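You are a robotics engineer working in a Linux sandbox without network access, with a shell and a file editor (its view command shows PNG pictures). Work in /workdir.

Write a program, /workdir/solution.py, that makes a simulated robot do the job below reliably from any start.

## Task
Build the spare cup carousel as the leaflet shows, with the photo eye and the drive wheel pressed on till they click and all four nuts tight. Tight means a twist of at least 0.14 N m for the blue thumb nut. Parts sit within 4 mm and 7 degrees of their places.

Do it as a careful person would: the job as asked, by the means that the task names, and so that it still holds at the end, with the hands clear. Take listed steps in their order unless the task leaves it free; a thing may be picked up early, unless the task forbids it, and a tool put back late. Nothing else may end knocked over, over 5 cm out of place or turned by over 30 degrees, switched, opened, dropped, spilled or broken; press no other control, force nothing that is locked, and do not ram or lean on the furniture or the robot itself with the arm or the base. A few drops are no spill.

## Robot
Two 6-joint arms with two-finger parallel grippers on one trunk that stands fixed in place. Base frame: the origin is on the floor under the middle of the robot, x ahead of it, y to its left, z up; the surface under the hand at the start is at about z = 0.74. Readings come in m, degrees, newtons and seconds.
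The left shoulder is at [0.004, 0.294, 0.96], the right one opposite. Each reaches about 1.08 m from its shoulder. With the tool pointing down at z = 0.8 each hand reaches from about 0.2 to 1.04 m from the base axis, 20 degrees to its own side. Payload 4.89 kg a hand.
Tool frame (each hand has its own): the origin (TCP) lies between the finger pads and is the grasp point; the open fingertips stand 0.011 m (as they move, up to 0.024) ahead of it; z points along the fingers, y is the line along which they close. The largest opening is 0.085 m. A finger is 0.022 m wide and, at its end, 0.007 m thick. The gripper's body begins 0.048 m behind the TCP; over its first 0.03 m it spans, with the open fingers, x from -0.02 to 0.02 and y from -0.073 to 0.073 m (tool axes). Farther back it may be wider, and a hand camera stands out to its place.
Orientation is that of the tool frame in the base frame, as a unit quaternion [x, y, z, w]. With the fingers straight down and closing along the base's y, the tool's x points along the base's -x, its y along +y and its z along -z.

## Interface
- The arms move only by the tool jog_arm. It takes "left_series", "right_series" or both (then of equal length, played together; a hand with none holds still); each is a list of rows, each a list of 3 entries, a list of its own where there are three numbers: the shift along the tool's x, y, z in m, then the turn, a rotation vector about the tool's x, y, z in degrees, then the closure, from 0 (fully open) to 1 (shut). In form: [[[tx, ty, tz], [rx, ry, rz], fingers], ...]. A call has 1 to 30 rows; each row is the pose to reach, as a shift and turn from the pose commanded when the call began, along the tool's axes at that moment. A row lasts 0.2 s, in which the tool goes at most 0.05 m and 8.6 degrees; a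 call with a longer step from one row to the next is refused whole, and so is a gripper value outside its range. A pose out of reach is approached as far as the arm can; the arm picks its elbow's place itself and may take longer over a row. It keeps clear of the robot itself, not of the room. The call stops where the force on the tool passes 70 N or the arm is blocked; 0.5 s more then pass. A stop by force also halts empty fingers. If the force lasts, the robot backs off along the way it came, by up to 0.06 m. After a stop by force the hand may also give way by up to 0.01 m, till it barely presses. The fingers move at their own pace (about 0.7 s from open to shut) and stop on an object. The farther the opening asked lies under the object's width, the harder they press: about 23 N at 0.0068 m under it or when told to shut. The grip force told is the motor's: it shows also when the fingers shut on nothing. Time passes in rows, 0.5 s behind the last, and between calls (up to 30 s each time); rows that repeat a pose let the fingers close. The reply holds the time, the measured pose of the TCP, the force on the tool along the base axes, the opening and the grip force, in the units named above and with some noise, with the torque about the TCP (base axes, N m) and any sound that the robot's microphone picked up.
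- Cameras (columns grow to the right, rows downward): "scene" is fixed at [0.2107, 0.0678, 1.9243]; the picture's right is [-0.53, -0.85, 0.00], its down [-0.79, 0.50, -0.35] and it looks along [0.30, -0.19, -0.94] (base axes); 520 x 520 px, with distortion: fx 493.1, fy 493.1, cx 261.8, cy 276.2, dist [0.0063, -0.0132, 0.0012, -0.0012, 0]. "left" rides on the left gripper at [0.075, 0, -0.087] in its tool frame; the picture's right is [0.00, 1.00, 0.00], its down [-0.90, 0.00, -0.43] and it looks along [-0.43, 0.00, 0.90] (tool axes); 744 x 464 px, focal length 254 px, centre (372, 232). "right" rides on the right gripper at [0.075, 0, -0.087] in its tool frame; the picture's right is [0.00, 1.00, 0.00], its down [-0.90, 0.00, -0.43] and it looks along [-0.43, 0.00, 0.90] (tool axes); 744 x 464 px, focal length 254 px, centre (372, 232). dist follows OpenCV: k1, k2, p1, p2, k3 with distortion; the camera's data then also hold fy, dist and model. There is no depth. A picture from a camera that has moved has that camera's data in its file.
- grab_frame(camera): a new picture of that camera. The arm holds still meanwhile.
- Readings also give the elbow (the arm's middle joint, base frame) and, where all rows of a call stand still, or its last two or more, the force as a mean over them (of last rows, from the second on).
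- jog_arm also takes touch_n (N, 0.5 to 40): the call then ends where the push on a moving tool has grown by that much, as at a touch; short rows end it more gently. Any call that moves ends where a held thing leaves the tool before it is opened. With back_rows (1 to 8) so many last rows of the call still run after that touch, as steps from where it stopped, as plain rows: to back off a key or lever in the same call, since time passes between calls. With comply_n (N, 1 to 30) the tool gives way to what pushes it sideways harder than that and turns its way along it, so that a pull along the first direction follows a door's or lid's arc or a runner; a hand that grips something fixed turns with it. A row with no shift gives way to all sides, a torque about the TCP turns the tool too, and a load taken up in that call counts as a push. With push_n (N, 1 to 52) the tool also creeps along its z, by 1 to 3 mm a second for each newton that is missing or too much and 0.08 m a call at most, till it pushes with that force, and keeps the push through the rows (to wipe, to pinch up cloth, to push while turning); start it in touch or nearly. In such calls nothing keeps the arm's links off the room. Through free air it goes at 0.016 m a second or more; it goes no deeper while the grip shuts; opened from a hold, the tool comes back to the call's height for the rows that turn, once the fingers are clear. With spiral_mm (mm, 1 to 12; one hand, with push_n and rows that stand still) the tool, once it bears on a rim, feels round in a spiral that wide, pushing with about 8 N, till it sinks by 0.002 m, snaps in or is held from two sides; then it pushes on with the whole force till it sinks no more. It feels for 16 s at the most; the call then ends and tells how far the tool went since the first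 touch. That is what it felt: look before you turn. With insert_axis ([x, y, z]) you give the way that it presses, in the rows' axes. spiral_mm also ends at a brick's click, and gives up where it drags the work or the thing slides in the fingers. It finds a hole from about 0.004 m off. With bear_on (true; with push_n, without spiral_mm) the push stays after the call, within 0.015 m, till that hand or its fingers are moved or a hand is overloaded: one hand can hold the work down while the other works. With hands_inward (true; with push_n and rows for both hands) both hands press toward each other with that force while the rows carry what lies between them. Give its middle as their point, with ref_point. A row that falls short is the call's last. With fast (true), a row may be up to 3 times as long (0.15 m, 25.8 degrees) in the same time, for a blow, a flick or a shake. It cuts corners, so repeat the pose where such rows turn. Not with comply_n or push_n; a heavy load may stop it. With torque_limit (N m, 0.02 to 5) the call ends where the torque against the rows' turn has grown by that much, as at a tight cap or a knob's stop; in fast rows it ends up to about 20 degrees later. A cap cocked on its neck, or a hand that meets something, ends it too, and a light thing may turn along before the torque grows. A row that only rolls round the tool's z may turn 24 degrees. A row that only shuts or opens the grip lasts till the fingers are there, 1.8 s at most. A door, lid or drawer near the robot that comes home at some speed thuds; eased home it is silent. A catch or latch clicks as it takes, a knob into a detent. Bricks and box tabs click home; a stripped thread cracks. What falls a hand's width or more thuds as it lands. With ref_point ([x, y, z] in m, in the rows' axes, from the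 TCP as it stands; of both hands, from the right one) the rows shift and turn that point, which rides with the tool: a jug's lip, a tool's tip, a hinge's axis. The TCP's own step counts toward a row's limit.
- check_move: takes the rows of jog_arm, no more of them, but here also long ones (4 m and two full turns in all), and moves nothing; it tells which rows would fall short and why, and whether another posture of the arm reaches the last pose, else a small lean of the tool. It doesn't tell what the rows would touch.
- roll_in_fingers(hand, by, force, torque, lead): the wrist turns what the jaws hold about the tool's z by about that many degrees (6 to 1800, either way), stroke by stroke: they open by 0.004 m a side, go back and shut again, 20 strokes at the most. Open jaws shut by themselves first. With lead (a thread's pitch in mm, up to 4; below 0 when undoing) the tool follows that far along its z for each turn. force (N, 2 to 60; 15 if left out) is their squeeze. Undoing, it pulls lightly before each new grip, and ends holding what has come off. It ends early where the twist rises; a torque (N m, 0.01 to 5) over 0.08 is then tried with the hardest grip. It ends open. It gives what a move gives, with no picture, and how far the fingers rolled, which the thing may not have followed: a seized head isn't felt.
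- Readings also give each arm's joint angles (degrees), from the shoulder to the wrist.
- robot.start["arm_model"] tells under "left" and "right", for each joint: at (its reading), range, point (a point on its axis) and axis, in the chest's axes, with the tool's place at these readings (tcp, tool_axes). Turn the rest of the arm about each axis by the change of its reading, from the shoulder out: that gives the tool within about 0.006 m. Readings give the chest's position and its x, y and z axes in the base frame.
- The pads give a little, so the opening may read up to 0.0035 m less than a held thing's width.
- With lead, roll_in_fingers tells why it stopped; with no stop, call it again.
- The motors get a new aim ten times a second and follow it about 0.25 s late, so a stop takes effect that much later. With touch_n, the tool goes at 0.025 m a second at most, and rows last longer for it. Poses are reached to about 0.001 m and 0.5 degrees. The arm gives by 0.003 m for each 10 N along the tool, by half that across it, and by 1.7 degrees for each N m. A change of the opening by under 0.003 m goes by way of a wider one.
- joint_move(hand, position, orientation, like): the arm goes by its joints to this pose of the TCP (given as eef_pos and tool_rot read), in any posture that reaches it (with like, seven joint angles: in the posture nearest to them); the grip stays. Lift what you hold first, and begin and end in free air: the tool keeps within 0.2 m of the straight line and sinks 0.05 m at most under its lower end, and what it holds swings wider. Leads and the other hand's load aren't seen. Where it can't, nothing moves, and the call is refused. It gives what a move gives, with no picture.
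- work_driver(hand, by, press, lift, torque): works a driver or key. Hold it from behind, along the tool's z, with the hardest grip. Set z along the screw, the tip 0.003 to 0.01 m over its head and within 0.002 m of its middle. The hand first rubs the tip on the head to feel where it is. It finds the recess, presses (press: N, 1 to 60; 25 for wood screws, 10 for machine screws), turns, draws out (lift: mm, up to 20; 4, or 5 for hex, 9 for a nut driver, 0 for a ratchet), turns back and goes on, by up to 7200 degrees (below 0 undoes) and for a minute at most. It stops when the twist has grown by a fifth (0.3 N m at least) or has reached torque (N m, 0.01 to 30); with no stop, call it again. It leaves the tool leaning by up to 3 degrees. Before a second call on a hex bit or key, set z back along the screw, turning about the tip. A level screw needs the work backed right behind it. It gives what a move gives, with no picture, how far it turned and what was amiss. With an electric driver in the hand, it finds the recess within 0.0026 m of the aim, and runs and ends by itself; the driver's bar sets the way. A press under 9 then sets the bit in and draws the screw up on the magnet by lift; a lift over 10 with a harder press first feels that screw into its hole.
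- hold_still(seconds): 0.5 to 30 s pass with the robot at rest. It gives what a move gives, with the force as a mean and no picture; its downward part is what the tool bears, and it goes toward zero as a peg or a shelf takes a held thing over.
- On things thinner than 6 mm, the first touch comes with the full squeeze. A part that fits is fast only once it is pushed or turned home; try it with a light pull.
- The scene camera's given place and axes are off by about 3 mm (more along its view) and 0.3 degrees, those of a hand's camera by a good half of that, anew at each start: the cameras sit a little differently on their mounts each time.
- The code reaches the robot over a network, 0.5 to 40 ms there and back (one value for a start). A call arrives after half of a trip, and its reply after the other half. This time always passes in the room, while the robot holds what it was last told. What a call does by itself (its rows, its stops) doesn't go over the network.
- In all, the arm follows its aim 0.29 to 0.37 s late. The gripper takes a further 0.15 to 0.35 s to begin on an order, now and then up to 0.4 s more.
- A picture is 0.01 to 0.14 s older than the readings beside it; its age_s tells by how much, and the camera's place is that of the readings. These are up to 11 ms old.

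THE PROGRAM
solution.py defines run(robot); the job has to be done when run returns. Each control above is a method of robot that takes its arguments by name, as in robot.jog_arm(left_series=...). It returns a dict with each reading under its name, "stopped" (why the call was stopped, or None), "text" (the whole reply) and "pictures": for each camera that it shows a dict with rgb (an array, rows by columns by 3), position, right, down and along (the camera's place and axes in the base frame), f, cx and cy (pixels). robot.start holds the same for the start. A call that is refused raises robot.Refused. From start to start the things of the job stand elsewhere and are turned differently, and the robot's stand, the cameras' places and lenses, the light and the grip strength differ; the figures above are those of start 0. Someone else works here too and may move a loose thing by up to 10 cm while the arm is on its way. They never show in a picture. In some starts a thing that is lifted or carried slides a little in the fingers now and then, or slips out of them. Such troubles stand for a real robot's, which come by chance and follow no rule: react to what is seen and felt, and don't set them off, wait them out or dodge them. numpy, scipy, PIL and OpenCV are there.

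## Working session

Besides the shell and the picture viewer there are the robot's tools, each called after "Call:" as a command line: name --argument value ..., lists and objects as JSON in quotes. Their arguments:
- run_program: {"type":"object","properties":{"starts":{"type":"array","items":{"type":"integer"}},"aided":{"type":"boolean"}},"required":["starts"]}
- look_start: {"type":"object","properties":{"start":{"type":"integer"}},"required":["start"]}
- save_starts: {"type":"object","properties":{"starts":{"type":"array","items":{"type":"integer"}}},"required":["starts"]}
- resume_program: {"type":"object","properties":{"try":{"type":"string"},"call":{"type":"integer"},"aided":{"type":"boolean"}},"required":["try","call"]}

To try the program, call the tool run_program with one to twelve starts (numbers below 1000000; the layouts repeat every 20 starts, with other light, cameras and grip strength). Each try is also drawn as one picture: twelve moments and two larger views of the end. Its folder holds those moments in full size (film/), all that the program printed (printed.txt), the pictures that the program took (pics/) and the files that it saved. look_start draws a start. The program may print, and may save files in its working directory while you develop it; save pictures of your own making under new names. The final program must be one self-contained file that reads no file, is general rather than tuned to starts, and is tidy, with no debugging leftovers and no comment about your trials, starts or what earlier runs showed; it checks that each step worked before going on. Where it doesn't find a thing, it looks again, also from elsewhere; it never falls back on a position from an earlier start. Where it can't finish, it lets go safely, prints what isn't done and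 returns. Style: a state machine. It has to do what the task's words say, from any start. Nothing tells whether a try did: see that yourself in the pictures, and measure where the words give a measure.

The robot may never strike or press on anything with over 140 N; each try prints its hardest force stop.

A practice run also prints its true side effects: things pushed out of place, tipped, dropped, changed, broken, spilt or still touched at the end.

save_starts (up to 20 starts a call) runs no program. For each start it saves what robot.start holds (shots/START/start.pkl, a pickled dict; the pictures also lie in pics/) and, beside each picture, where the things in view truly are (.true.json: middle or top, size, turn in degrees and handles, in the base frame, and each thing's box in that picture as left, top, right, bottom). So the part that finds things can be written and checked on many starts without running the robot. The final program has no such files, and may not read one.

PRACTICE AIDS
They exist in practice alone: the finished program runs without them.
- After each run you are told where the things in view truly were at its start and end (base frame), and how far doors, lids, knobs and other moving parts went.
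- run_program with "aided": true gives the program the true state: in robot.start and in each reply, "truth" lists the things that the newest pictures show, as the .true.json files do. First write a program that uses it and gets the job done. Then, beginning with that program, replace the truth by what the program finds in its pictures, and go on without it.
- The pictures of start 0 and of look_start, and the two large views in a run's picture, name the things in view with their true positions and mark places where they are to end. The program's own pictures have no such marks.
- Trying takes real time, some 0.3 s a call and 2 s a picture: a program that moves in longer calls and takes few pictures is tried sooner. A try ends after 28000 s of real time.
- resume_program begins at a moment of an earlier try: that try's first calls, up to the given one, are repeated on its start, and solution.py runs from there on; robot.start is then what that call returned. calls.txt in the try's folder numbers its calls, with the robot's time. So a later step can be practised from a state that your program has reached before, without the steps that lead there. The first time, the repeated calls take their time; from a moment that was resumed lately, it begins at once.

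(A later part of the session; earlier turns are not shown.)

```bash
cd /workdir && cat src/e_find.py src/f_bench.py
```

```text
# ---------------------------------------------------------------- finding things

def bench_gains(view, base, known):
    """Gains that give the bench its proper colour and brightness."""
    xs, ys = (np.arange(low + 0.02, high - 0.02, 0.006) for low, high in BENCH_SPAN)
    grid = np.stack(np.broadcast_arrays(xs[:, None], ys[None, :], BENCH_Z), -1)
    colours, seen = view.lookup(view.raw, base @ grid)
    colours = colours[seen & (np.hypot(grid[..., 0], grid[..., 1]) > PLATE_R)].astype(float)
    colours = colours[(colours[:, 1] > 70) & (colours[:, 1] < 250)]
    if known is None:
        greenness = colours[:, 1] / (colours[:, 0] + colours[:, 2] + 1)
        low, high = np.percentile(greenness, [55, 85])
        return BENCH_COLOUR / np.median(colours[(greenness >= low) & (greenness <= high)], 0)
    shares = unit(colours * known)
    bench = colours[np.linalg.norm(shares - unit(BENCH_COLOUR), axis=1) < 0.03]
    return BENCH_COLOUR / np.median(bench, 0) if len(bench) > 400 else known


def colour_masks(view):
    smooth = cv2.GaussianBlur(view.rgb, (0, 0), 0.7)
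    hue, saturation, value = cv2.split(cv2.cvtColor(smooth / 255, cv2.COLOR_RGB2HSV))
    chroma = saturation * value * 255
    masks = {"yellow": (hue > 34) & (hue < 72) & (saturation > 0.40) & (chroma > 20),
             "red": ((hue < 30) | (hue > 335)) & (saturation > 0.25) & (chroma > 28),
             "blue": (hue > 195) & (hue < 250) & (saturation > 0.27) & (chroma > 20),
             "teal": (hue > 135) & (hue < 180) & (saturation > 0.2) & (chroma > 14)}
    return {name: mask & view.free for name, mask in masks.items()}


def blobs(mask):
    """The hulls of the mask's patches."""
    closed = cv2.morphologyEx(mask.astype(np.uint8), cv2.MORPH_CLOSE, np.ones((3, 3)))
    contours = cv2.findContours(closed, cv2.RETR_EXTERNAL, cv2.CHAIN_APPROX_SIMPLE)[0]
    return [cv2.convexHull(contour)[:, 0] for contour in contours if cv2.contourArea(contour) > 16]


def footprint(view, hull, z):
    """The middle, the short and long side, and the long side's heading of a patch at height z."""
    points = view.ground(hull, z)[:, :2].astype(np.float32)
    middle, sides, angle = cv2.minAreaRect(points * 1000)
    return at_height(np.array(middle) / 1000, z), min(sides) / 1000, max(sides) / 1000, \
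        angle + 90 * (sides[1] > sides[0])


def motor_end(view, pose):
    """The motor's pose turned so that the shaft is at its proper end; None if that can't be told."""
    def greyness(x):
        patch = box_corners(x + np.linspace(-0.003, 0.003, 5), np.linspace(-0.005, 0.005, 7), (MOTOR_H + 0.001,))
        colours = view.lookup(view.rgb, pose @ patch)[0]
        return float(np.mean((colours[:, 0] + 5) / (colours[:, 1] + 5)))

    lead = greyness(SHAFT_AT + 0.002) - greyness(-SHAFT_AT - 0.002) + greyness(0.025) - greyness(-0.025)
    if abs(lead) < 0.03:
        return None
    return Pose.flat(pose.p, pose.yaw + 180 * (lead < 0))


def fit_small(view, kind, guess):
    """A small upright part near the guess, or None."""
    pose, share = fit_flat([view], kind.outline, guess, kind.period > 0, reaches=(5, 2.5, 1.5), least=5)
    if kind is MOTOR and share > 0.45:
        pose = motor_end(view, pose)
    return Thing(kind, pose, view.pixel_size(pose.p)) if pose and share > 0.45 else None


def spot_small(view, masks, floor_seen):
    """The small upright parts in a picture; floor_seen tells the height that one stands at."""
    found = []
    for colour, mask in masks.items():
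        for hull in blobs(mask):
            for kind in SMALL_KINDS:
                if kind.colour != colour:
                    continue
                middle = {ROLLER: 0.014, BEARING: 0.014, MOTOR: 0.010}.get(kind, 0.007)
                floor = floor_seen(view, (hull.min(0) + hull.max(0)) / 2, middle)
                if floor is None:
                    continue
                centre, short, long, angle = footprint(view, hull, floor + middle)
                size = 0.039 if kind is BEARING else kind.width
                slant = apart(centre, view.camera.p) / (view.camera.p[2] - centre[2])
                if slant > 1.6 or not 0.75 * size < short < 1.3 * size + 0.02 * slant * (kind is MOTOR):
                    continue
                if long > 2.5 * kind.radius + slant * kind.height:
                    continue
                thing = fit_small(view, kind, Pose.flat(at_height(centre, floor), angle * (kind is MOTOR)))
                if thing:
                    found.append(thing)
    return found


def neutral_image(view):
    """1 where the picture is grey or white, 0 where it is as green as the bench."""
    red, green, blue = cv2.split(cv2.GaussianBlur(view.rgb, (0, 0), 1.0))
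    return np.clip(1.2 - 12 * (np.abs(green - (red + blue) / 2) + 0.5 * np.abs(red - blue)) / (green + 20), 0, 1)


def best_disc(view, base, image, z, bands, step):
    """Where round bands (inner radius, outer radius, weight) of an image add up best."""
    xs = np.arange(base.p[0] - 0.4, base.p[0] + 0.6, step)
    ys = np.arange(base.p[1] - 0.8, base.p[1] + 0.8, step)
    laid, seen = view.from_above(image, xs, ys, z)
    half = int(max(outer for _, outer, _ in bands) / step) + 1
    radii = np.hypot(*np.mgrid[-half:half + 1, -half:half + 1]) * step
    score = np.zeros_like(laid)
    for inner, outer, weight in bands:
        kernel = ((radii >= inner) & (radii < outer)).astype(np.float32)
        kernel /= kernel.sum()
        cover = cv2.filter2D(seen.astype(np.float32), -1, kernel)
        mean = cv2.filter2D(laid * seen, -1, kernel) / np.maximum(cover, 1e-3)
        score += np.where(cover > 0.5, weight * mean, -9)
    i, j = np.unravel_index(score.argmax(), score.shape)
    return np.array([xs[i], ys[j], z]), float(score[i, j])


def darkest_turn(view, centre, points, period, step):
    """The turn about the centre that lays the points on the darkest pixels."""
    yaws = np.arange(0.0, period, step)
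    grey, seen = view.lookup(view.channel("grey"), centre + np.stack([points @ turn("z", a).T for a in yaws]))
    grey = np.where(seen, grey - np.mean(grey[seen]), 0.0)
    return float(yaws[grey.sum(1).argmin()])


def fit_ring(view, centre):
    spots = (STUDS[:, None] + 0.0015 * heading(np.arange(6) * 60.0)).reshape(-1, 3) + UP * RING_H
    pose, _ = fit_flat([view], lambda eye: ring_outline(eye)[:2], Pose.flat(centre), reaches=(6, 3), least=5)
    guess = Pose.flat(pose.p, darkest_turn(view, pose.p, spots, 90.0, 1.0))
    pose, share = fit_flat([view], ring_outline, guess, True, reaches=(3, 2, 1.5), least=4)
    return Thing(RING, pose, view.pixel_size(pose.p)) if share > 0.5 else None


def spot_ring(view, base):
    bright = np.clip((view.channel("grey") - 70) / 30, 0, 1)
    bands = ((0, 0.016, -0.6), (0.028, 0.054, 1.0), (0.066, 0.075, -0.6))
    centre, score = best_disc(view, base, neutral_image(view) * bright, BENCH_Z + RING_H, bands, 0.002)
    return fit_ring(view, at_height(centre, BENCH_Z)) if score > 0.3 else None


def fit_deck(view, guess, sweep, nuts=0):
    """The deck near the guess and turned from it by sweep at the most, or None."""
    pose, _ = fit_flat([view], deck_circles, guess, reaches=(8, 4, 2), least=6)
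    pose = view.likeliest(partial(deck_marks, nuts=nuts),
                          [Pose.flat(pose.p, guess.yaw + yaw) for yaw in np.arange(-sweep, sweep, 0.5)])
    pose, share = fit_flat([view], partial(deck_outline, nuts=nuts), pose, True, reaches=(2.5, 1.5), least=6)
    return Thing(DECK, pose, view.pixel_size(pose.p), share) if share > 0.4 else None


def spot_deck(view, base):
    grey = view.channel("grey")
    image = neutral_image(view) * np.clip((grey - 45) / 25, 0, 1) * np.clip((190 - grey) / 25, 0, 1)
    plate = base @ (PLATE_R * heading(np.arange(0.0, 360, 10)) + UP * PLATE_Z)
    image = image * ~view.hull_mask(view.project(plate))
    bands = ((0.03, 0.105, 1.0), (0.105, 0.134, 0.3), (0.142, 0.16, -0.8))
    centre, score = best_disc(view, base, image.astype(np.float32), BENCH_Z + DECK_H, bands, 0.004)
    if score < 0.6:
        return None
    centre = at_height(centre, BENCH_Z)
    rail = np.vstack([r * heading(np.linspace(-90, 90, 91)) for r in (0.122, 0.126)]) + UP * (DECK_H + 0.012)
    return fit_deck(view, Pose.flat(centre, darkest_turn(view, centre, rail, 360.0, 1.0)), 10.0)


def pane_axis(pose):
    return pose @ [-PANE_R, 0.0, 0.0]


def slid(pose, sweep):
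    """The poses of a pane that is slid along its arc, by sweep at the most."""
    axis = Pose(np.array([-PANE_R, 0.0, 0.0]))
    return [pose @ axis @ Pose.flat([0, 0, 0], angle) @ axis.inverse() for angle in np.arange(-sweep, sweep, 0.4)]


def fit_pane(view, guess, sweep):
    """Lays an arc on a pane's top edge and slides it along till the ends fit too."""
    pose, _ = fit_flat([view], pane_top, guess, reaches=(5, 3, 2), least=5)
    pose = view.likeliest(pane_outline, slid(pose, sweep))
    pose, share = fit_flat([view], pane_outline, pose, True, reaches=(2, 1.5), least=5)
    return Thing(PANE, pose, view.pixel_size(pose.p + UP * PANE_H), share) if share > 0.6 else None


def spot_panes(view, base, blank):
    """The panes that stand on the bench, by their pale top edges; the blank pixels are left out."""
    step, yaws = 0.0015, np.arange(0.0, 360.0, 6.0)
    xs, ys = (centre + np.arange(low, high, step) for centre, (low, high) in zip(base.p, BENCH_SPAN))
    pale, seen = view.from_above(view.channel("pale") * ~blank, xs, ys, RACK_Z + PANE_H)
    ridges = cv2.morphologyEx(pale, cv2.MORPH_TOPHAT, cv2.getStructuringElement(cv2.MORPH_ELLIPSE, (5, 5)))
    ridges = np.clip(ridges / 20, 0, 1) * seen
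    half = int(0.065 / step)
    scores = []
    for yaw in yaws:
        kernel = np.zeros((2 * half + 1, 2 * half + 1), np.float32)
        for across, weight in ((0.0, 1.0), (-0.006, -0.5), (0.006, -0.5)):
            cells = np.round((PANE_LINE + [across, 0, 0]) @ turn("z", yaw).T / step).astype(int) + half
            kernel[cells[:, 0], cells[:, 1]] = weight / len(cells)
        scores.append(cv2.filter2D(ridges, -1, kernel, borderType=cv2.BORDER_CONSTANT))
    best, turned = np.max(scores, 0), np.argmax(scores, 0)
    found = []
    for _ in range(4 * PANE.count):
        i, j = np.unravel_index(best.argmax(), best.shape)
        if best[i, j] < 0.45:
            break
        best[np.hypot((xs - xs[i])[:, None], (ys - ys[j])[None, :]) < 0.025] = 0
        pane = fit_pane(view, Pose.flat([xs[i], ys[j], RACK_Z], yaws[turned[i, j]]), 20.0)
        if pane and all(apart(pane_axis(pane.pose), pane_axis(other.pose)) > 0.015 for other in found):
            found.append(pane)
    return found


def spot_leaflet(views, base):
    """The leaflet's pose (the middle of its lower edge, x behind it, z up along it) and its score."""
    slope = np.array([np.sin(np.radians(LEAFLET_LEAN)), 0, np.cos(np.radians(LEAFLET_LEAN))])
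    across = np.linspace(-1, 1, 15)[:, None] * [0, LEAFLET_HALF_W - 0.006, 0]
    sides = np.array([[0, -1, 0], [0, 1, 0]])[:, None]
    rising = np.linspace(0.01, 0.12, 6)[:, None] * slope
    paper = np.vstack([across + 0.005 * slope, *(rising + sides * (LEAFLET_HALF_W - 0.005))])
    bench = np.vstack([across - [0.008, 0, 0], *(rising + sides * (LEAFLET_HALF_W + 0.012))])
    origins = base @ box_corners(np.arange(0.16, 0.36, 0.004), np.arange(-0.25, 0.25, 0.006), (BENCH_Z,))
    images = [np.clip((view.channel("pale") - 120) / 50, 0, 1) for view in views]
    best = (None, 0.0)
    for yaw in base.yaw + np.arange(-18.0, 18.1, 3.0):
        score = 0.0
        for view, image in zip(views, images):
            on, off = (view.lookup(image, origins[:, None] + points @ turn("z", yaw).T) for points in (paper, bench))
            score = score + ((on[0] - off[0]) * on[1] * off[1]).mean(1)
        if score.max() > best[1]:
            best = (Pose(origins[score.argmax()], turn("z", yaw) @ turn("y", LEAFLET_LEAN)), float(score.max()))
    return best



def refit(view, thing):
    """A large part near where it was last seen, or None."""
    if thing.kind is PANE:
        return fit_pane(view, thing.pose)
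    if thing.kind is DECK:
        return fit_deck(view, thing.pose.p, thing.pose.yaw)
    return fit_ring(view, thing.pose.p)


def fit_held(view, load, spread):
    """A held part's pose in the tool's frame, free by spread (shifts, then turns), and the share that fits."""
    def in_hand(values):
        return Pose(values[:3], Rotation.from_rotvec(values[3:], degrees=True).as_matrix()) @ load.pose

    fit = fit_outline([view], load.kind.outline, lambda values: view.tool @ in_hand(values), np.zeros(6), spread,
                      reaches=(6, 3, 1.5), least=5)
    return in_hand(fit.values), fit.share


# ---------------------------------------------------------------- the bench

FIXTURES = np.vstack([
    round_shape(PLATE_R, PLATE_Z), columns(SOCKETS, SOCKET_R, SOCKET_Z),
    columns(box_corners((-0.012, 0.012), FRAME_AT[1] + np.array([-0.024, 0, 0.024]), (0,)), 0.013, FRAME_Z),
    round_shape(0.014, SHOULDER_Z), round_shape(0.0097, SPINDLE_Z), round_shape(0.0045, PIN_Z),
    round_shape(5.0, BENCH_Z), columns(box_corners((0,), (-5.66, 5.66), (0,)), 5.0, BENCH_Z + 0.08)])


def silhouette(view, thing, margin):
    """Pixels whose hull covers a thing."""
    rim = (thing.kind.radius + margin) * heading(np.arange(0.0, 360.0, 20.0))
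    return view.project(thing.pose @ np.vstack([rim - UP * margin, rim + UP * (thing.kind.height + margin)]))


class Bench:
    """What is known of the bench and of the parts on it."""

    def __init__(self, base, leaflet):
        self.base = base
        self.leaflet = leaflet
        self.rack = np.zeros((0, 4))
        self.loose = []
        self.fitted = []

    def all_of(self, kind):
        return [thing for thing in self.loose if thing.kind is kind]

    def wanted(self, kind):
        return kind.count - sum(thing.kind is kind for thing in self.fitted)

    def obstacles(self, without=()):
        things = [thing.columns() for thing in self.loose + self.fitted if thing not in without]
        return np.vstack([moved(FIXTURES, self.base), self.rack] + things)

    def clearance(self, bodies, obstacles):
        """The least distance of bodies (x, y, z, round radius, flat radius) from the obstacles."""
        level = np.linalg.norm(bodies[:, None, :2] - obstacles[:, :2], axis=2) - obstacles[:, 3] - bodies[:, 4:]
        above = bodies[:, 2:3] - obstacles[:, 2]
        gaps = np.hypot(np.maximum(level, 0), np.maximum(above, 0)) + np.minimum(np.maximum(level, above), 0)
        behind, across, along = (self.leaflet.inverse() @ bodies[:, :3]).T
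        outside = np.maximum([-behind, np.abs(across) - LEAFLET_HALF_W, along - LEAFLET_LENGTH], 0)
        leaflet = np.linalg.norm(outside, axis=0) - bodies[:, 4] - 0.008
        return float((np.minimum(gaps.min(1), leaflet) - bodies[:, 3]).min())

    def floor_seen(self, view, pixel, height):
        """The height of the surface under a thing whose point so high over its foot shows at the pixel."""
        decks = [thing.pose.p for thing in self.loose + self.fitted if thing.kind is DECK]
        for centre, radius in [(p + UP * DECK_H, DECK_R) for p in decks] + [(self.base.p + UP * PLATE_Z, PLATE_R)]:
            if apart(view.ground(pixel, centre[2] + height), centre) < radius:
                return centre[2]
        point = view.ground(pixel, BENCH_Z + height)
        near, far = self.leaflet.inverse() @ np.array([view.camera.p, point])
        if near[0] < 0 < far[0] and abs(np.interp(0, [near[0], far[0]], [near[1], far[1]])) < LEAFLET_HALF_W:
            return None
        local = self.base.inverse() @ point
        return BENCH_Z if all(low < v < high for v, (low, high) in zip(local, BENCH_SPAN)) else None

    def spot_large(self, view, kind):
        if kind is PANE:
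            sheet = box_corners((0,), (-LEAFLET_HALF_W - 0.01, LEAFLET_HALF_W + 0.01), (-0.01, LEAFLET_LENGTH + 0.01))
            blanks = [view.project(self.leaflet @ sheet)] + [silhouette(view, thing, 0.01) for thing in self.fitted]
            return spot_panes(view, self.base, view.hull_mask(*blanks))
        thing = spot_deck(view, self.base) if kind is DECK else spot_ring(view, self.base)
        return [thing] if thing else []

    def note(self, view, held=None, large=()):
        """Takes in the loose parts that a picture shows, all small ones and the large ones asked for."""
        masks = colour_masks(view)
        for thing in self.fitted + [held]:
            if thing and thing.kind.colour:
                masks[thing.kind.colour] &= ~view.hull_mask(silhouette(view, thing, 0.003))
        sightings = spot_small(view, masks, self.floor_seen)
        for kind in large:
            sightings += self.spot_large(view, kind)
        seen = [self.merge(sighting) for sighting in sightings]
        for kind in {thing.kind for thing in seen}:
            fresh = [thing for thing in seen if thing.kind is kind]
            unseen = [thing for thing in self.all_of(kind) if thing not in seen]
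            unseen.sort(key=lambda old: (not view.lookup(view.free, old.pose.p)[1],
                                         min(apart(old.pose.p, new.pose.p) for new in fresh)))
            surplus = len(self.all_of(kind)) - self.wanted(kind) + (held is not None and held.kind is kind)
            for thing in unseen[:max(surplus, 0)]:
                self.loose.remove(thing)
        return seen

    def merge(self, sighting):
        """Puts a sighting on the map and gives the map's entry for it."""
        kind = sighting.kind
        for thing in self.all_of(kind):
            distance = apart(thing.pose.p, sighting.pose.p)
            if distance < 0.018 or kind.count == 1:
                if sighting.blur < 1.3 * thing.blur or distance > 8 * sighting.blur:
                    thing.pose, thing.blur = sighting.pose, sighting.blur
                return thing
        self.loose.append(sighting)
        return sighting

    def free_spots(self, thing):
        """Spots on the bench with room for a thing and the fingers, those near the base first."""
        margin = thing.kind.radius + 0.03
        xs, ys = (np.arange(low + margin, high - margin, 0.025) for low, high in BENCH_SPAN)
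        obstacles = self.obstacles(without=[thing])
        obstacles = obstacles[obstacles[:, 2] > BENCH_Z]
        spots = [spot for spot in self.base @ box_corners(xs, ys, (BENCH_Z,))
                 if self.clearance(np.array([[*spot, 0.0, margin]]), obstacles) > 0]
        return sorted(spots, key=lambda spot: 2 * apart(spot, self.base.p) + apart(spot, thing.pose.p))
```

```bash
cd /workdir && cat src/g_arm.py src/h_plan.py src/z_run.py
```

```text
# ---------------------------------------------------------------- the arms

FULL_OPENING = 0.085
ROLL_LIMIT = 169.0


def hand_spheres(opening):
    """Spheres (x, y, z, radius in the tool's axes) that cover the gripper and its camera."""
    half, tip = opening / 2, tip_reach(opening)
    spheres = [(0, 0, -0.088, 0.040), (0, 0, -0.125, 0.043), (0, 0, -0.16, 0.044), (0, 0, -0.20, 0.046),
               (0, 0, -0.242, 0.055), (0.080, 0, -0.099, 0.023), (0.055, 0, -0.116, 0.02),
               (-0.036, 0, -0.096, 0.023), (-0.036, 0, -0.116, 0.023)]
    for side in (-1, 1):
        for x in (-1, 0, 1):
            spheres += [(x * 0.0075, side * (half + 0.0037), tip - 0.004, 0.004),
                        (x * 0.007, side * (half + 0.0045), tip - 0.012, 0.005),
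                        (x * 0.006, side * (half + 0.006), tip - 0.022, 0.0065),
                        (x * 0.005, side * (half + 0.008), tip - 0.033, 0.009)]
        for x in (-1, 1):
            spheres += [(x * 0.006, side * (half + 0.015), tip - 0.048, 0.014),
                        (x * 0.006, side * (0.036 + 0.5 * half), -0.05, 0.015),
                        (x * 0.006, side * (0.042 + 0.35 * half), -0.072, 0.016)]
    return np.array(spheres)


class Linkage:
    """Where an arm's wrist and forearm are for a pose of its tool."""

    def __init__(self, model, chest):
        points = chest @ model["point"]
        axes = np.array(model["axis"]) @ chest.R.T
        side, tcp = axes[1], chest @ model["tcp"]
        self.root = at_height(points[0], points[1][2])
        self.offset = (points[6] - points[0]) @ side
        self.upper = np.linalg.norm(np.cross(points[3] - points[1], side))
        self.fore = np.linalg.norm(np.cross(points[4] - points[3], side))
        self.wrist = abs((points[6] - points[4]) @ axes[5])
        self.hand = abs((tcp - points[5]) @ chest.R @ np.array(model["tool_axes"])[2])

    def solve(self, tool):
        """The reach to spare, the last joint's angle, and spheres that cover wrist and forearm."""
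        along = tool.R[:, 2]
        centre = tool.p - self.hand * along
        radial = max(apart(centre, self.root), 0.2)
        swing = bearing_of(centre - self.root) - np.degrees(np.arcsin(self.offset / radial))
        side = heading(swing + 90.0)
        ahead = unit(np.cross(along, side))
        roll = np.degrees(np.arctan2(np.cross(tool.R[:, 0], ahead) @ -along, -ahead @ tool.R[:, 0]))
        inner = centre - self.wrist * ahead
        end = inner - self.offset * side
        span = np.linalg.norm(end - self.root)
        spare = min(self.upper + self.fore - 0.008 - span, span - 0.16)
        chord = (end - self.root) / span
        bend = np.arccos(np.clip((self.fore ** 2 + span ** 2 - self.upper ** 2) / (2 * self.fore * span), -1, 1))
        to_elbow = -np.cos(bend) * chord + np.sin(bend) * np.cross(chord, side)
        centres = [inner, (inner + end) / 2] + [end + to_elbow * s for s in (0, 0.06, 0.12, 0.2, 0.28)]
        return spare, roll, np.column_stack([centres, np.full(len(centres), 0.052)])

    def free_yaw(self, tool):
        """The tool's yaw, counted so that the last joint never passes its stop between two poses."""
        roll = self.solve(tool)[1]
        return wrap(tool_yaw(tool) - roll) + roll


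class Arm:
    """One arm with its gripper and its camera.  Its load is a Thing posed in the tool's frame."""

    def __init__(self, link, name):
        self.link = link
        self.name = name
        start = link.reply
        chest = Pose(np.array(start["chest position"]), np.array(start["chest axes"]).T)
        self.linkage = Linkage(start["arm_model"][name], chest)
        self.closure = float(np.clip(1 - self.opening / FULL_OPENING, 0, 1))
        self.park = tool_pose([0.40, np.sign(self.linkage.root[1]) * 0.52, 1.05])
        self.mount = np.zeros(7)
        self.gains = None
        self.base = None
        self.load = None

    def reading(self, what):
        return self.link.reply[f"{self.name}_{what}"]

    @property
    def tool(self):
        return Pose(np.array(self.reading("eef_pos")), Rotation.from_quat(self.reading("tool_rot")).as_matrix())

    @property
    def opening(self):
        return self.reading("grip_width")

    @property
    def force(self):
        return np.array(self.reading("ft_force"))

    @property
    def held(self):
        """The load, posed in the base frame."""
        return self.load and Thing(self.load.kind, self.tool @ self.load.pose)

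    def view_of(self, reply):
        return View(reply["pictures"][self.name], self.tool, self.opening, self.mount)

    def take_picture(self):
        return self.view_of(self.link.call("grab_frame", camera=self.name))

    def reaches(self, tool):
        spare, roll, _ = self.linkage.solve(tool)
        return spare >= 0 and abs(roll) <= ROLL_LIMIT

    def within_reach(self, tool):
        """The pose, drawn toward the shoulder as far as it has to be."""
        inward = unit(at_height(self.linkage.root - tool.p, 0.0))
        for _ in range(40):
            if self.linkage.solve(tool)[0] >= 0:
                break
            tool = tool.shifted(0.005 * inward)
        return tool

    def bodies(self, tool, opening, load=None):
        """What may run into something, as rows of x, y, z, round radius and flat radius."""
        spheres = np.vstack([moved(hand_spheres(opening), tool), self.linkage.solve(tool)[2]])
        bodies = np.column_stack([spheres, np.zeros(len(spheres))])
        if load is None:
            return bodies
        foot = moved(load.kind.shape * [1, 1, 0, 1], tool @ load.pose)
        return np.vstack([bodies, np.insert(foot, 3, 0.0, axis=1)])

    def play(self, poses, **options):
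        """Moves the tool through the poses, one a row; gives the reason if it was stopped."""
        while poses:
            here, rows = self.tool.inverse(), []
            for pose in poses[:30]:
                step = here @ pose
                rotation = Rotation.from_matrix(step.R).as_rotvec(degrees=True)
                if np.linalg.norm(rotation) > 160 and rows:
                    break
                rows.append([step.p.tolist(), rotation.tolist(), self.closure])
            poses = poses[len(rows):]
            stopped = self.link.call("jog_arm", **{f"{self.name}_series": rows}, **options)["stopped"]
            if stopped:
                return stopped
        return None

    def line(self, start, goal, step):
        """Poses on the straight way from start to goal, turning the way the wrist allows."""
        yaws = [self.linkage.free_yaw(pose) for pose in (start, goal)]
        tilts = [tool_tilt(pose) for pose in (start, goal)]
        angle = np.hypot(yaws[1] - yaws[0], tilts[1] - tilts[0])
        count = int(max(np.linalg.norm(goal.p - start.p) / step, angle / 7.0)) + 1
        shares = np.arange(1, count) / count
        return [tool_pose(start.p + s * (goal.p - start.p), np.interp(s, [0, 1], yaws),
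                          np.interp(s, [0, 1], tilts)) for s in shares] + [goal]

    def move(self, goal, step=0.02, rest=0, **options):
        return self.play(self.line(self.tool, goal, step) + [goal] * rest, **options)

    def settle(self, goal, tolerance):
        """Takes out what is left of the way to the goal."""
        for _ in range(2):
            if np.linalg.norm(goal.p - self.tool.p) < tolerance and angle_between(self.tool, goal) < 0.4:
                break
            if self.move(goal, 0.005, rest=1):
                raise Failure(f"the {self.name} hand was stopped")

    def route(self, goal, bench):
        """The way up, across and down to the goal, at the lowest height that is clear."""
        start, obstacles = self.tool, bench.obstacles()
        swing = abs(self.linkage.free_yaw(goal) - self.linkage.free_yaw(start))
        margin = min(0.002 + 0.15 * apart(start.p, goal.p) + 0.0003 * swing, 0.018)
        unseen = np.vstack([obstacles, moved(round_shape(5.0, BENCH_Z + ROLLER.height), bench.base)])

        def room(pose, among):
            return bench.clearance(self.bodies(pose, self.opening, self.load), among)

        least = [min(room(pose, obstacles) - 0.002, 0.004) for pose in (start, goal)]
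        for height in np.arange(max(start.p[2], goal.p[2]), 1.25, 0.015):
            over = [self.within_reach(Pose(at_height(pose.p, height), pose.R)) for pose in (start, goal)]
            up, down = self.line(start, over[0], 0.02), self.line(over[1], goal, 0.02)
            across = self.line(over[0], over[1], 0.03)
            if (all(room(pose, unseen if margin > 0.01 else obstacles) > margin for pose in over + across)
                    and all(room(pose, obstacles) > least[0] for pose in up)
                    and all(room(pose, obstacles) > least[1] for pose in down)):
                return up + over[:1] + across + over[1:] + down
        raise Failure(f"the {self.name} arm has no clear way")

    def travel(self, goal, bench):
        stopped = self.play(self.route(goal, bench))
        if stopped:
            raise Failure(f"the {self.name} arm was stopped on its way: {stopped}")

    def set_opening(self, opening):
        self.closure = float(np.clip(1 - opening / FULL_OPENING, 0, 1))
        return self.play([self.tool] * 2)

    def push_down(self, force, spiral=None):
        """Presses straight down with the force, if asked feeling for a hole within spiral mm."""
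        options = {"push_n": force}
        if spiral:
            options.update(spiral_mm=spiral, insert_axis=(-UP @ self.tool.R).tolist())
        return self.play([self.tool] * (3 if spiral else 10), **options)


class Link:
    """The robot's controls, with its latest reply."""

    def __init__(self, robot):
        self.robot = robot
        self.reply = robot.start
        self.clicked = False

    def call(self, control, **arguments):
        try:
            reply = getattr(self.robot, control)(**arguments)
        except self.robot.Refused as refusal:
            raise Failure(f"{control} was refused: {refusal}") from refusal
        self.reply = {**self.reply, **reply}
        heard = [line for line in reply["text"].splitlines() if line.startswith("heard")]
        self.clicked |= any("snap" in line or "click" in line for line in heard)
        return reply



# ---------------------------------------------------------------- choosing a grip

TILTS = (0.0, 12.0, -12.0, 24.0, -24.0, 36.0, -36.0)

# An arm takes a part from the pose source to the pose target; grip is the tool's pose on the part.
Move = namedtuple("Move", "cost arm grip source target")


def open_width(kind):
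    return kind.width + (0.012 if kind is PANE else 0.018)


def pose_cost(bench, obstacles, arm, kind, tool):
    """How awkward a pose of the tool on a part is; infinite if it can't be taken."""
    if not (arm.reaches(tool) and arm.reaches(tool.raised(kind.hover))):
        return np.inf
    bodies = arm.bodies(tool, open_width(kind))
    low = bodies[:, 2] - bodies[:, 3] < (tool @ [0, 0, tip_reach(open_width(kind))])[2] + 0.002
    tall = obstacles[obstacles[:, 2] > bodies[low, 2].min() - 0.003]
    room = bench.clearance(bodies, tall) if len(tall) else 0.05
    if room < 0.001:
        return np.inf
    spare, roll, _ = arm.linkage.solve(tool)
    return 0.008 / min(room, 0.03) + (roll / 200) ** 2 + 0.5 * (spare < 0.015)


def best_turn(bench, obstacles, arm, kind, pose, grip):
    """The least cost of gripping a part that has this pose, and the like pose that it goes with."""
    return min(((pose_cost(bench, obstacles, arm, kind, turned @ grip), turned) for turned in kind.turns(pose)),
               key=lambda option: option[0])


def plan_move(bench, arms, thing, target, tilts=TILTS):
    """The best way for one of the arms to take a thing to the target; None if there is none."""
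    kind, obstacles = thing.kind, bench.obstacles(without=[thing])
    best = Move(np.inf, None, None, None, None)
    for tilt in tilts:
        for order, arm in enumerate(arms):
            for yaw in kind.yaws:
                cost, grip = abs(tilt) / 10 + 0.7 * order, kind.grip(yaw, tilt)
                if cost < best.cost:
                    pick_cost, source = best_turn(bench, obstacles, arm, kind, thing.pose, grip)
                    cost += pick_cost
                if cost < best.cost:
                    place_cost, turned = best_turn(bench, obstacles, arm, kind, target, grip)
                    cost += place_cost
                if cost < best.cost:
                    best = Move(cost, arm, grip, source, turned)
    return best if best.arm else None


def run(robot):
    job = Job(robot)
    job.run(job.locate)
```

```bash
cd /workdir && cat src/j_job.py; cat tools/hooks.py tools/dbuild.sh tools/build.sh tools/lg.sh
```

```text
# ---------------------------------------------------------------- the job

@dataclass(eq=False)
class Place:
    """Where a part goes, in the frame of the base or of the deck.

    entry is how far above that it first meets its mate, and push the force that takes it home.
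    The fingers can follow it down to short above its seat.
    """
    kind: Kind
    pose: Pose
    entry: float = 0.0
    push: float = 0.0
    on_deck: bool = False
    short: float = 0.0


MOTOR_SEAT = Pose.flat([*FRAME_AT, SEAT_Z], -90.0)
PLACES = (
    [Place(ROLLER, Pose.flat(socket + UP * SEAT_Z), SOCKET_Z - SEAT_Z, 10) for socket in SOCKETS]
    + [Place(BEARING, Pose.flat(UP * SHOULDER_Z), PIN_Z - SHOULDER_Z, 12),
       Place(EYE, Pose.flat(UP * SPINDLE_Z), PIN_Z - SPINDLE_Z, 20),
       Place(MOTOR, MOTOR_SEAT, FRAME_Z - SEAT_Z, 12),
       Place(WHEEL, Pose.flat(MOTOR_SEAT @ [SHAFT_AT, 0, WHEEL_FOOT_H]), SHAFT_H - WHEEL_FOOT_H, 20),
       Place(DECK, Pose.flat(UP * DECK_FOOT_Z), SPINDLE_Z + EYE.height - DECK_FOOT_Z, 15),
       Place(RING, Pose.flat(UP * DECK_H), STUD_H - DECK_H, 10, True, BOSS_H - DECK_H - RING.gap)]
    + [Place(NUT, Pose.flat(stud + UP * (DECK_H + RING_H)), STUD_H - DECK_H - RING_H, 8, True) for stud in STUDS]
    + [Place(PANE, Pose.flat(PANE_R * heading(angle) + UP * DECK_H, angle), RAIL_H - DECK_H, 10, True)
       for angle in (60.0, 0.0, -60.0)])

# Where the hands look over the bench from, as offsets from the spindle.
SURVEY = {"right": ((0.0, -0.40), (0.17, -0.42)), "left": ((0.0, 0.33),)}
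SEARCH = box_corners((-0.10, 0.08, 0.26), (-0.50, -0.32, -0.14, 0.14, 0.32, 0.50), (0.0,))
MOST_MISHAPS = 12


class Job:
    """The state machine.  Each state is a method that does one thing and gives the next state."""

    def __init__(self, robot):
        self.link = Link(robot)
        self.arms = [Arm(self.link, name) for name in HANDS]
        self.bench = None
        self.todo = list(PLACES)
        self.thing = None
        self.move = None
        self.goal = None
        self.lookouts = []
        self.mishaps = 0
        self.tries = 0

    def run(self, state):
        while state:
            try:
                state = state()
            except Failure as failure:
                print(f"Mishap: {failure}")
                self.mishaps += 1
                state = self.recover if self.mishaps <= MOST_MISHAPS and self.bench else self.give_up

    # ------------------------------------------------------------ helpers

    @property
    def place(self):
        return self.todo[0]

    @property
    def deck(self):
        return next(thing for thing in self.bench.fitted if thing.kind is DECK)

    def seat(self, place):
        """The pose in which a part ends at the place, as the working arm measures it."""
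        return (self.deck.pose if place.on_deck else self.arm.base) @ place.pose

    def use(self, arm):
        """Gives the bench to one arm; the other one gets out of its way."""
        for other in self.arms:
            if other is not arm and np.linalg.norm(other.tool.p - other.park.p) > 0.02:
                other.travel(other.park, self.bench)
        self.arm = arm

    def look(self, large=()):
        """Takes a picture with the working hand; gives it and the loose parts seen in it."""
        view = self.arm.take_picture()
        view.balance(bench_gains(view, self.bench.base, self.arm.gains))
        self.arm.gains = view.gains
        return view, self.bench.note(view, self.arm.held, large)

    def look_down_at(self, point, large):
        arm = self.arm
        arm.closure = 0.0
        yaw = bearing_of(point - arm.linkage.root)
        arm.travel(arm.within_reach(tool_pose(point, yaw, -10.0)), self.bench)
        return self.look(large)

    def plan(self, thing, goal):
        arms = sorted(self.arms, key=lambda arm: arm is not self.arm)
        target = self.seat(goal).raised(1.3 * goal.short)
        return plan_move(self.bench, arms, thing, target, TILTS[:1] if goal.on_deck and goal.kind is NUT else TILTS)

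    def plan_stopover(self, thing):
        """A place to set a thing down at, from which it can be taken to its seat, and the move there."""
        kind = thing.kind
        if kind is PANE:
            stops = self.todo[1:]
        else:
            stops = [Place(kind, self.arm.base.inverse() @ Pose.flat(spot, yaw))
                     for spot in self.bench.free_spots(thing)[:15] for yaw in np.arange(0.0, kind.period or 1.0, 90.0)]
        for stop in stops:
            move = self.plan(Thing(kind, self.seat(stop)), self.place) and self.plan(thing, stop)
            if move:
                return move, stop
        return None, None

    # ------------------------------------------------------------ getting to know the bench

    def locate(self):
        views = [arm.view_of(self.link.reply) for arm in self.arms]
        base, score = spot_base(views)
        base, share = fit_flat(views, base_outline, base, True, least=15)
        for arm, view in zip(self.arms, views):
            arm.gains = bench_gains(view, base, bench_gains(view, base, None))
            view.balance(arm.gains)
        self.bench = Bench(base, spot_leaflet(views, base)[0])
        for view in views:
            self.bench.note(view)
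        return self.survey

    def survey(self):
        for arm in self.arms[::-1]:
            self.use(arm)
            for offset in SURVEY[arm.name]:
                self.look_down_at(self.bench.base @ [*offset, 1.0], (DECK, RING, PANE))
            self.calibrate()
        self.bench.base = self.arm.base
        walls = [moved(columns(PANE_LINE, 0.02, RACK_WALL_Z - RACK_Z), pane.pose) for pane in self.bench.all_of(PANE)]
        self.bench.rack = np.vstack([self.bench.rack] + walls)
        return self.choose

    def calibrate(self):
        arm, base, views = self.arm, self.bench.base, []
        outward = unit(at_height(base.p - arm.linkage.root, 0.0))
        for yaw, offset in ((-100.0, (-0.03, 0.045, 0.90)), (0.0, (0.02, 0.0, 0.95)), (100.0, (-0.03, -0.045, 0.90))):
            pose = Pose.flat(base.p, bearing_of(outward)) @ tool_pose(offset, yaw)
            arm.travel(arm.within_reach(pose), self.bench)
            views.append(arm.take_picture())
        arm.mount, arm.base, share = fit_mount(views, base)
        log('cal', arm.name, share, mm(arm.mount), mm(arm.base.p), arm.base.yaw)
        for view in views:
            view.balance(bench_gains(view, base, arm.gains))
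            self.bench.note(view)

    def search(self):
        """Looks over the bench, one spot at a time."""
        kind = self.place.kind
        if not self.lookouts:
            near = self.thing.pose.p if self.thing and self.thing.kind is kind else self.arm.tool.p
            self.lookouts = sorted(self.bench.base @ (SEARCH + UP * 0.95), key=lambda spot: apart(spot, near))
        spot = self.lookouts.pop(0)
        self.use(min(self.arms, key=lambda arm: apart(arm.linkage.root, spot) - 0.1 * (arm is self.arm)))
        self.look_down_at(spot, () if kind.colour else (kind,))
        if not self.lookouts and not self.bench.all_of(kind):
            raise Failure(f"no {kind.name} is to be seen")
        return self.choose

    # ------------------------------------------------------------ fetching a part

    def choose(self):
        if not self.todo:
            return self.finish
        things = self.bench.all_of(self.place.kind)
        if not things:
            return self.search
        self.lookouts, self.tries = [], 0
        options = [(self.plan(thing, self.place), thing) for thing in things]
        options = sorted((option for option in options if option[0]), key=lambda option: option[0].cost)
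        if options:
            (self.move, self.thing), self.goal = options[0], self.place
            return self.approach
        for self.thing in things:
            self.move, self.goal = self.plan_stopover(self.thing)
            if self.move:
                return self.approach
        raise Failure(f"no hand can get at the {self.place.kind.name}")

    def approach(self):
        """Goes over the part and looks at it; plans anew if it isn't where it was thought to be."""
        thing, kind, arm = self.thing, self.thing.kind, self.move.arm
        self.use(arm)
        arm.set_opening(open_width(kind))
        hover = (self.move.source @ self.move.grip).raised(kind.hover)
        arm.travel(hover, self.bench)
        view, seen = self.look()
        if not kind.colour:
            sighting = refit(view, thing)
            if sighting:
                thing.pose, thing.blur = sighting.pose, sighting.blur
            seen = [thing] if sighting else self.bench.note(view, large=(kind,))
        if thing not in seen:
            if thing in self.bench.loose:
                self.bench.loose.remove(thing)
            raise Failure(f"the {kind.name} isn't where it was")
        self.move = self.plan(thing, self.goal)
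        if not self.move:
            return self.choose
        again = (self.move.source @ self.move.grip).raised(kind.hover)
        if self.move.arm is arm and apart(again.p, hover.p) < 0.012 and angle_between(again, hover) < 20:
            return self.grasp
        return self.approach

    def grasp(self):
        arm, thing, kind = self.arm, self.thing, self.thing.kind
        goal = self.move.source @ self.move.grip
        over = goal.raised(kind.height - kind.gap + 0.005)
        arm.move(over, 0.01)
        arm.settle(over, 0.002)
        if arm.move(goal, 0.005, touch_n=5) and arm.tool.p[2] > goal.p[2] + 0.002:
            raise Failure(f"the fingers met something at the {kind.name}")
        arm.settle(goal, 0.0012)
        pose = arm.tool.inverse() @ self.move.source
        pose.p[1] = self.move.grip.inverse().p[1]
        arm.set_opening(0.0)
        if abs(arm.opening - kind.width) > 0.003:
            raise Failure(f"the fingers didn't close on the {kind.name}")
        self.bench.loose.remove(thing)
        arm.load = Thing(kind, pose)
        return self.carry

    # ------------------------------------------------------------ putting it in

    def target(self):
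        """The seat of the part in the hand, turned as it was planned."""
        return min(self.goal.kind.turns(self.seat(self.goal)), key=lambda pose: angle_between(pose, self.move.target))

    def carry(self):
        arm = self.arm
        arm.travel((self.target() @ arm.load.pose.inverse()).raised(self.goal.entry + 0.008), self.bench)
        return self.aim if self.goal.entry else self.insert

    def aim(self):
        """Measures the held part and its seat in one picture."""
        arm, kind = self.arm, self.goal.kind
        view, _ = self.look()
        pose, share = fit_held(view, arm.load, [0.003, 0.002, 0.00003, 0.02, 0.02, 1.0 if kind.period else 0.02])
        free, free_share = fit_held(view, arm.load, [0.004, 0.002, 0.004, 0.5, 3.0, 1.0 if kind.period else 0.02])
        log('held', mm(pose.p - arm.load.pose.p), share, 'free', mm(free.p - arm.load.pose.p), Rotation.from_matrix(free.R @ arm.load.pose.R.T).as_rotvec(degrees=True).round(1), free_share)
        if share > 0.5:
            arm.load.pose = pose
        if kind is not PANE:
            view.free &= ~view.hull_mask(silhouette(view, arm.held, 0.001))
        if self.goal.on_deck:
            pose, share = fit_flat([view], deck_outline, self.deck.pose, True, least=6)
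            log('deck', mm(pose.p - self.deck.pose.p), pose.yaw, share)
            if share > 0.5:
                self.deck.pose = pose
        elif kind is not DECK:
            pose, share = fit_flat([view], base_outline, arm.base, True, least=12)
            log('base', mm(pose.p - arm.base.p), pose.yaw - arm.base.yaw, share)
        return self.insert

    def above_seat(self):
        return self.arm.held.pose.p[2] - self.target().p[2] - self.goal.short

    def insert(self):
        arm, goal = self.arm, self.goal
        end = (self.target() @ arm.load.pose.inverse()).raised(goal.short)
        self.link.clicked = False
        arm.settle(end.raised(goal.entry - goal.short + 0.003), 0.001)
        arm.move(end.raised(-0.003), 0.003, touch_n=4)
        log('touch', mm(arm.held.pose.p - self.target().p))
        if goal.kind is NUT and goal.on_deck:
            return self.screw
        if goal.push and self.above_seat() > 0.002:
            arm.push_down(goal.push, 3 + 2 * self.tries)
            log('pushed', mm(arm.held.pose.p - self.target().p))
        if goal.push and self.above_seat() > 0.003:
            self.tries += 1
            if self.tries > 2:
                raise Failure(f"the {goal.kind.name} doesn't go in")
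            arm.move(end.raised(goal.entry - goal.short + 0.008), 0.005)
            return self.aim
        return self.press if goal.kind in (EYE, WHEEL) and goal.push else self.release

    def press(self):
        self.arm.push_down(self.goal.push)
        log('clicked', self.link.clicked, mm(self.above_seat()))
        return self.release

    def screw(self):
        return self.release

    def release(self):
        arm, kind = self.arm, self.goal.kind
        arm.set_opening(open_width(kind))
        arm.load = None
        self.thing = Thing(kind, self.target(), 1.0)
        (self.bench.fitted if self.goal is self.place else self.bench.loose).append(self.thing)
        arm.move(arm.tool.raised(kind.hover), 0.01)
        return self.check if self.goal is self.place else self.choose

    def check(self):
        view, _ = self.look()
        thing = self.thing
        pose, share = fit_flat([view], thing.kind.outline, thing.pose, thing.kind.period > 0, least=5)
        log('check', mm(pose.p - thing.pose.p), wrap(pose.yaw - thing.pose.yaw), share)
        if thing.kind is DECK:
            thing.pose = pose
        self.todo.pop(0)
        return self.choose

    # ------------------------------------------------------------ ending and mishaps

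    def recover(self):
        arm = self.arm
        if arm.load and abs(arm.opening - arm.load.kind.width) < 0.003:
            return self.give_up
        if arm.load:
            self.bench.loose.append(self.thing)
            self.thing.blur = 1.0
        arm.load = None
        arm.set_opening(open_width(self.place.kind))
        arm.move(arm.tool.raised(0.03), 0.01)
        self.look()
        return self.choose

    def finish(self):
        for arm in self.arms:
            arm.travel(arm.park, self.bench)
        return None

    def give_up(self):
        print("Not done:", ", ".join(place.kind.name for place in self.todo))
        return None


# ================================================================ DEV HOOKS
import pickle, io, base64, time as _time
_LOG = open('log.txt', 'w')
_N = [CALL0 if 'CALL0' in globals() else 0]
def log(*a):
    print(*[np.round(x, 4) if isinstance(x, np.ndarray) else (round(x, 4) if isinstance(x, float) else x) for x in a], file=_LOG); _LOG.flush()
def mm(x): return np.round(np.asarray(x, float) * 1000, 1)
_call = Link.call
def _logged(self, control, **k):
    try:
        r = _call(self, control, **k)
    except Failure as f:
        log('REFUSED', control, str(f)[:300]); raise
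    _N[0] += 1
    h = k.get('hand') or k.get('camera') or ('left' if 'left_series' in k else 'right')
    o = {a: b for a, b in k.items() if not a.endswith('series') and a not in ('hand', 'camera')}
    if control != 'grab_frame':
        rows = k.get(h + '_series', [])
        R = self.reply
        extra = [l for l in r['text'].split('\n') if not l.startswith(('left_', 'right_', 'time_s', 'chest')) and 'joints allow a turn' not in l]
        log(f"  #{_N[0]} {R['time_s']:.0f}s {control[:4]} {h[0]} n{len(rows)} {o or ''} p{mm(R[h+'_eef_pos'])} F{np.round(R[h+'_ft_force'],1)} T{np.round(R[h+'_ft_torque'],2)} w{R[h+'_grip_width']*1000:.1f} g{R[h+'_gripper_force']:.0f}", ' | '.join(extra).replace('the force on the tool changed by as much as was asked; the commanded pose now lies on the row\'s line, as far along as the tool got','TOUCH')[:500])
    self.last_n = _N[0]
    return r
Link.call = _logged
def save_view(v, name, arm):
    ok, b = cv2.imencode('.png', v.raw)
    held = arm.load and (arm.load.kind.name, arm.load.pose.p, arm.load.pose.R)
    pickle.dump(dict(png=b, given=(v.given.p, v.given.R), f=v.given_f, centre=v.centre, tool=(v.tool.p, v.tool.R), opening=v.opening,
                     mount=arm.mount, held=held, base=arm.base and (arm.base.p, arm.base.R), **({'gains': arm.gains} if arm.gains is not None else {})), open(name + '.pkl', 'wb'))
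_pic = Arm.take_picture
def _pic2(self):
    v = _pic(self); save_view(v, f'v{_N[0]:03d}', self); log(f'  #{_N[0]} PIC {self.name}'); return v
Arm.take_picture = _pic2
class _P(pickle.Pickler):
    def persistent_id(self, o):
        if isinstance(o, Link): return 'LINK'
        if isinstance(o, (Kind, type)) or type(o).__name__ == 'Place':
            for n, v in globals().items():
                if v is o: return n
            if type(o).__name__ == 'Place': return ('PLACE', [p is o for p in PLACES].index(True))
        return None
def dump_state(job, tag):
    f = io.BytesIO(); _P(f).dump(job.__dict__); open(f'state_{_N[0]:03d}_{tag}.bin', 'wb').write(f.getvalue())
def load_state(robot, blob):
    link = Link(robot)
    class U(pickle.Unpickler):
        def persistent_load(self, n):
            return link if n == 'LINK' else PLACES[n[1]] if isinstance(n, tuple) else globals()[n]
    job = Job.__new__(Job); job.__dict__.update(U(io.BytesIO(base64.b64decode(blob))).load())
    return job

import traceback
def drive(job, state, stop=lambda job, state: False):
    """Job.run with logging."""
    depth = [None]
    for name in [n for n, f in vars(Job).items() if callable(f) and not n.startswith('_') and f.__code__.co_argcount == 1 and n not in ('target', 'above_seat', 'calibrate')]:
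        def wrapped(self, _f=getattr(Job, name), _n=name):
            if _n in ('choose', 'screw', 'recover', 'finish'): dump_state(self, _n)
            log('--', _n, self.todo[0].kind.name if self.todo else '', len(PLACES) - len(self.todo), *(['wall', round(_time.time()) % 100000] if _n in ('locate', 'choose', 'finish') else []))
            if stop(self, _n): return None
            try: r = _f(self)
            except Failure as f: log('FAIL', str(f)[:200]); raise
            if _n == 'choose' and r and r.__name__ == 'approach':
                m = self.move; log('plan', m.arm.name, 'tilt', round(tool_tilt(m.grip)), 'cost', round(m.cost, 2), 'from', mm(m.source.p), 'lean', round(m.source.lean), 'FINAL' if self.goal is self.place else 'STOPOVER ' + str(mm(m.target.p)))
            if _n == 'survey':
                for t in self.bench.loose: log('    ', t.kind.name, mm(t.pose.p), round(t.pose.yaw), mm(t.blur))
            return r
        wrapped.__name__ = name; setattr(Job, name, wrapped)
    try: job.run(getattr(job, state))
    except Exception: log(traceback.format_exc()); print('CRASH', traceback.format_exc()[-300:])
def begin(robot):
    return (load_state(robot, STATE), STATE_TAG) if 'STATE' in globals() else (Job(robot), 'locate')
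#!/bin/bash
# dbuild.sh main.py [state.bin]   -> dev build with hooks
cd /workdir; cat src/[a-y]_*.py > solution.py
if [ -n "$2" ]; then python3 - "$2" >> solution.py <<'P'
import sys,base64,re
print("\nSTATE=%r\nCALL0=%d\nSTATE_TAG=%r"%(base64.b64encode(open(sys.argv[1],'rb').read()).decode(),int(re.search(r'state_(\d+)',sys.argv[1]).group(1)),re.search(r'state_\d+_(\w+)',sys.argv[1]).group(1)))
P
fi
cat tools/hooks.py "$1" >> solution.py; python3 -m py_compile solution.py && wc -l solution.py
#!/bin/bash
# build.sh [extra.py]
cd /workdir; cat src/[a-y]_*.py > solution.py; if [ -n "$1" ]; then cat "$@" >> solution.py; else cat src/z_run.py >> solution.py; fi
python3 -m py_compile solution.py && wc -l solution.py
#!/bin/bash
# lg.sh [run dir or n-th last] : compact log
d=$1; [ -d "$d" ] || d=$(ls -d /workdir/runs/* | tail -${1:-1} | head -1)
sed -e "s/, 'insert_axis[^}]*//" -e 's/; the commanded pose is now the measured one//' -e 's/stopped in row/row/' -e 's/(\(right\|left\) hand)//' -e 's/  */ /g' $d/log.txt
```

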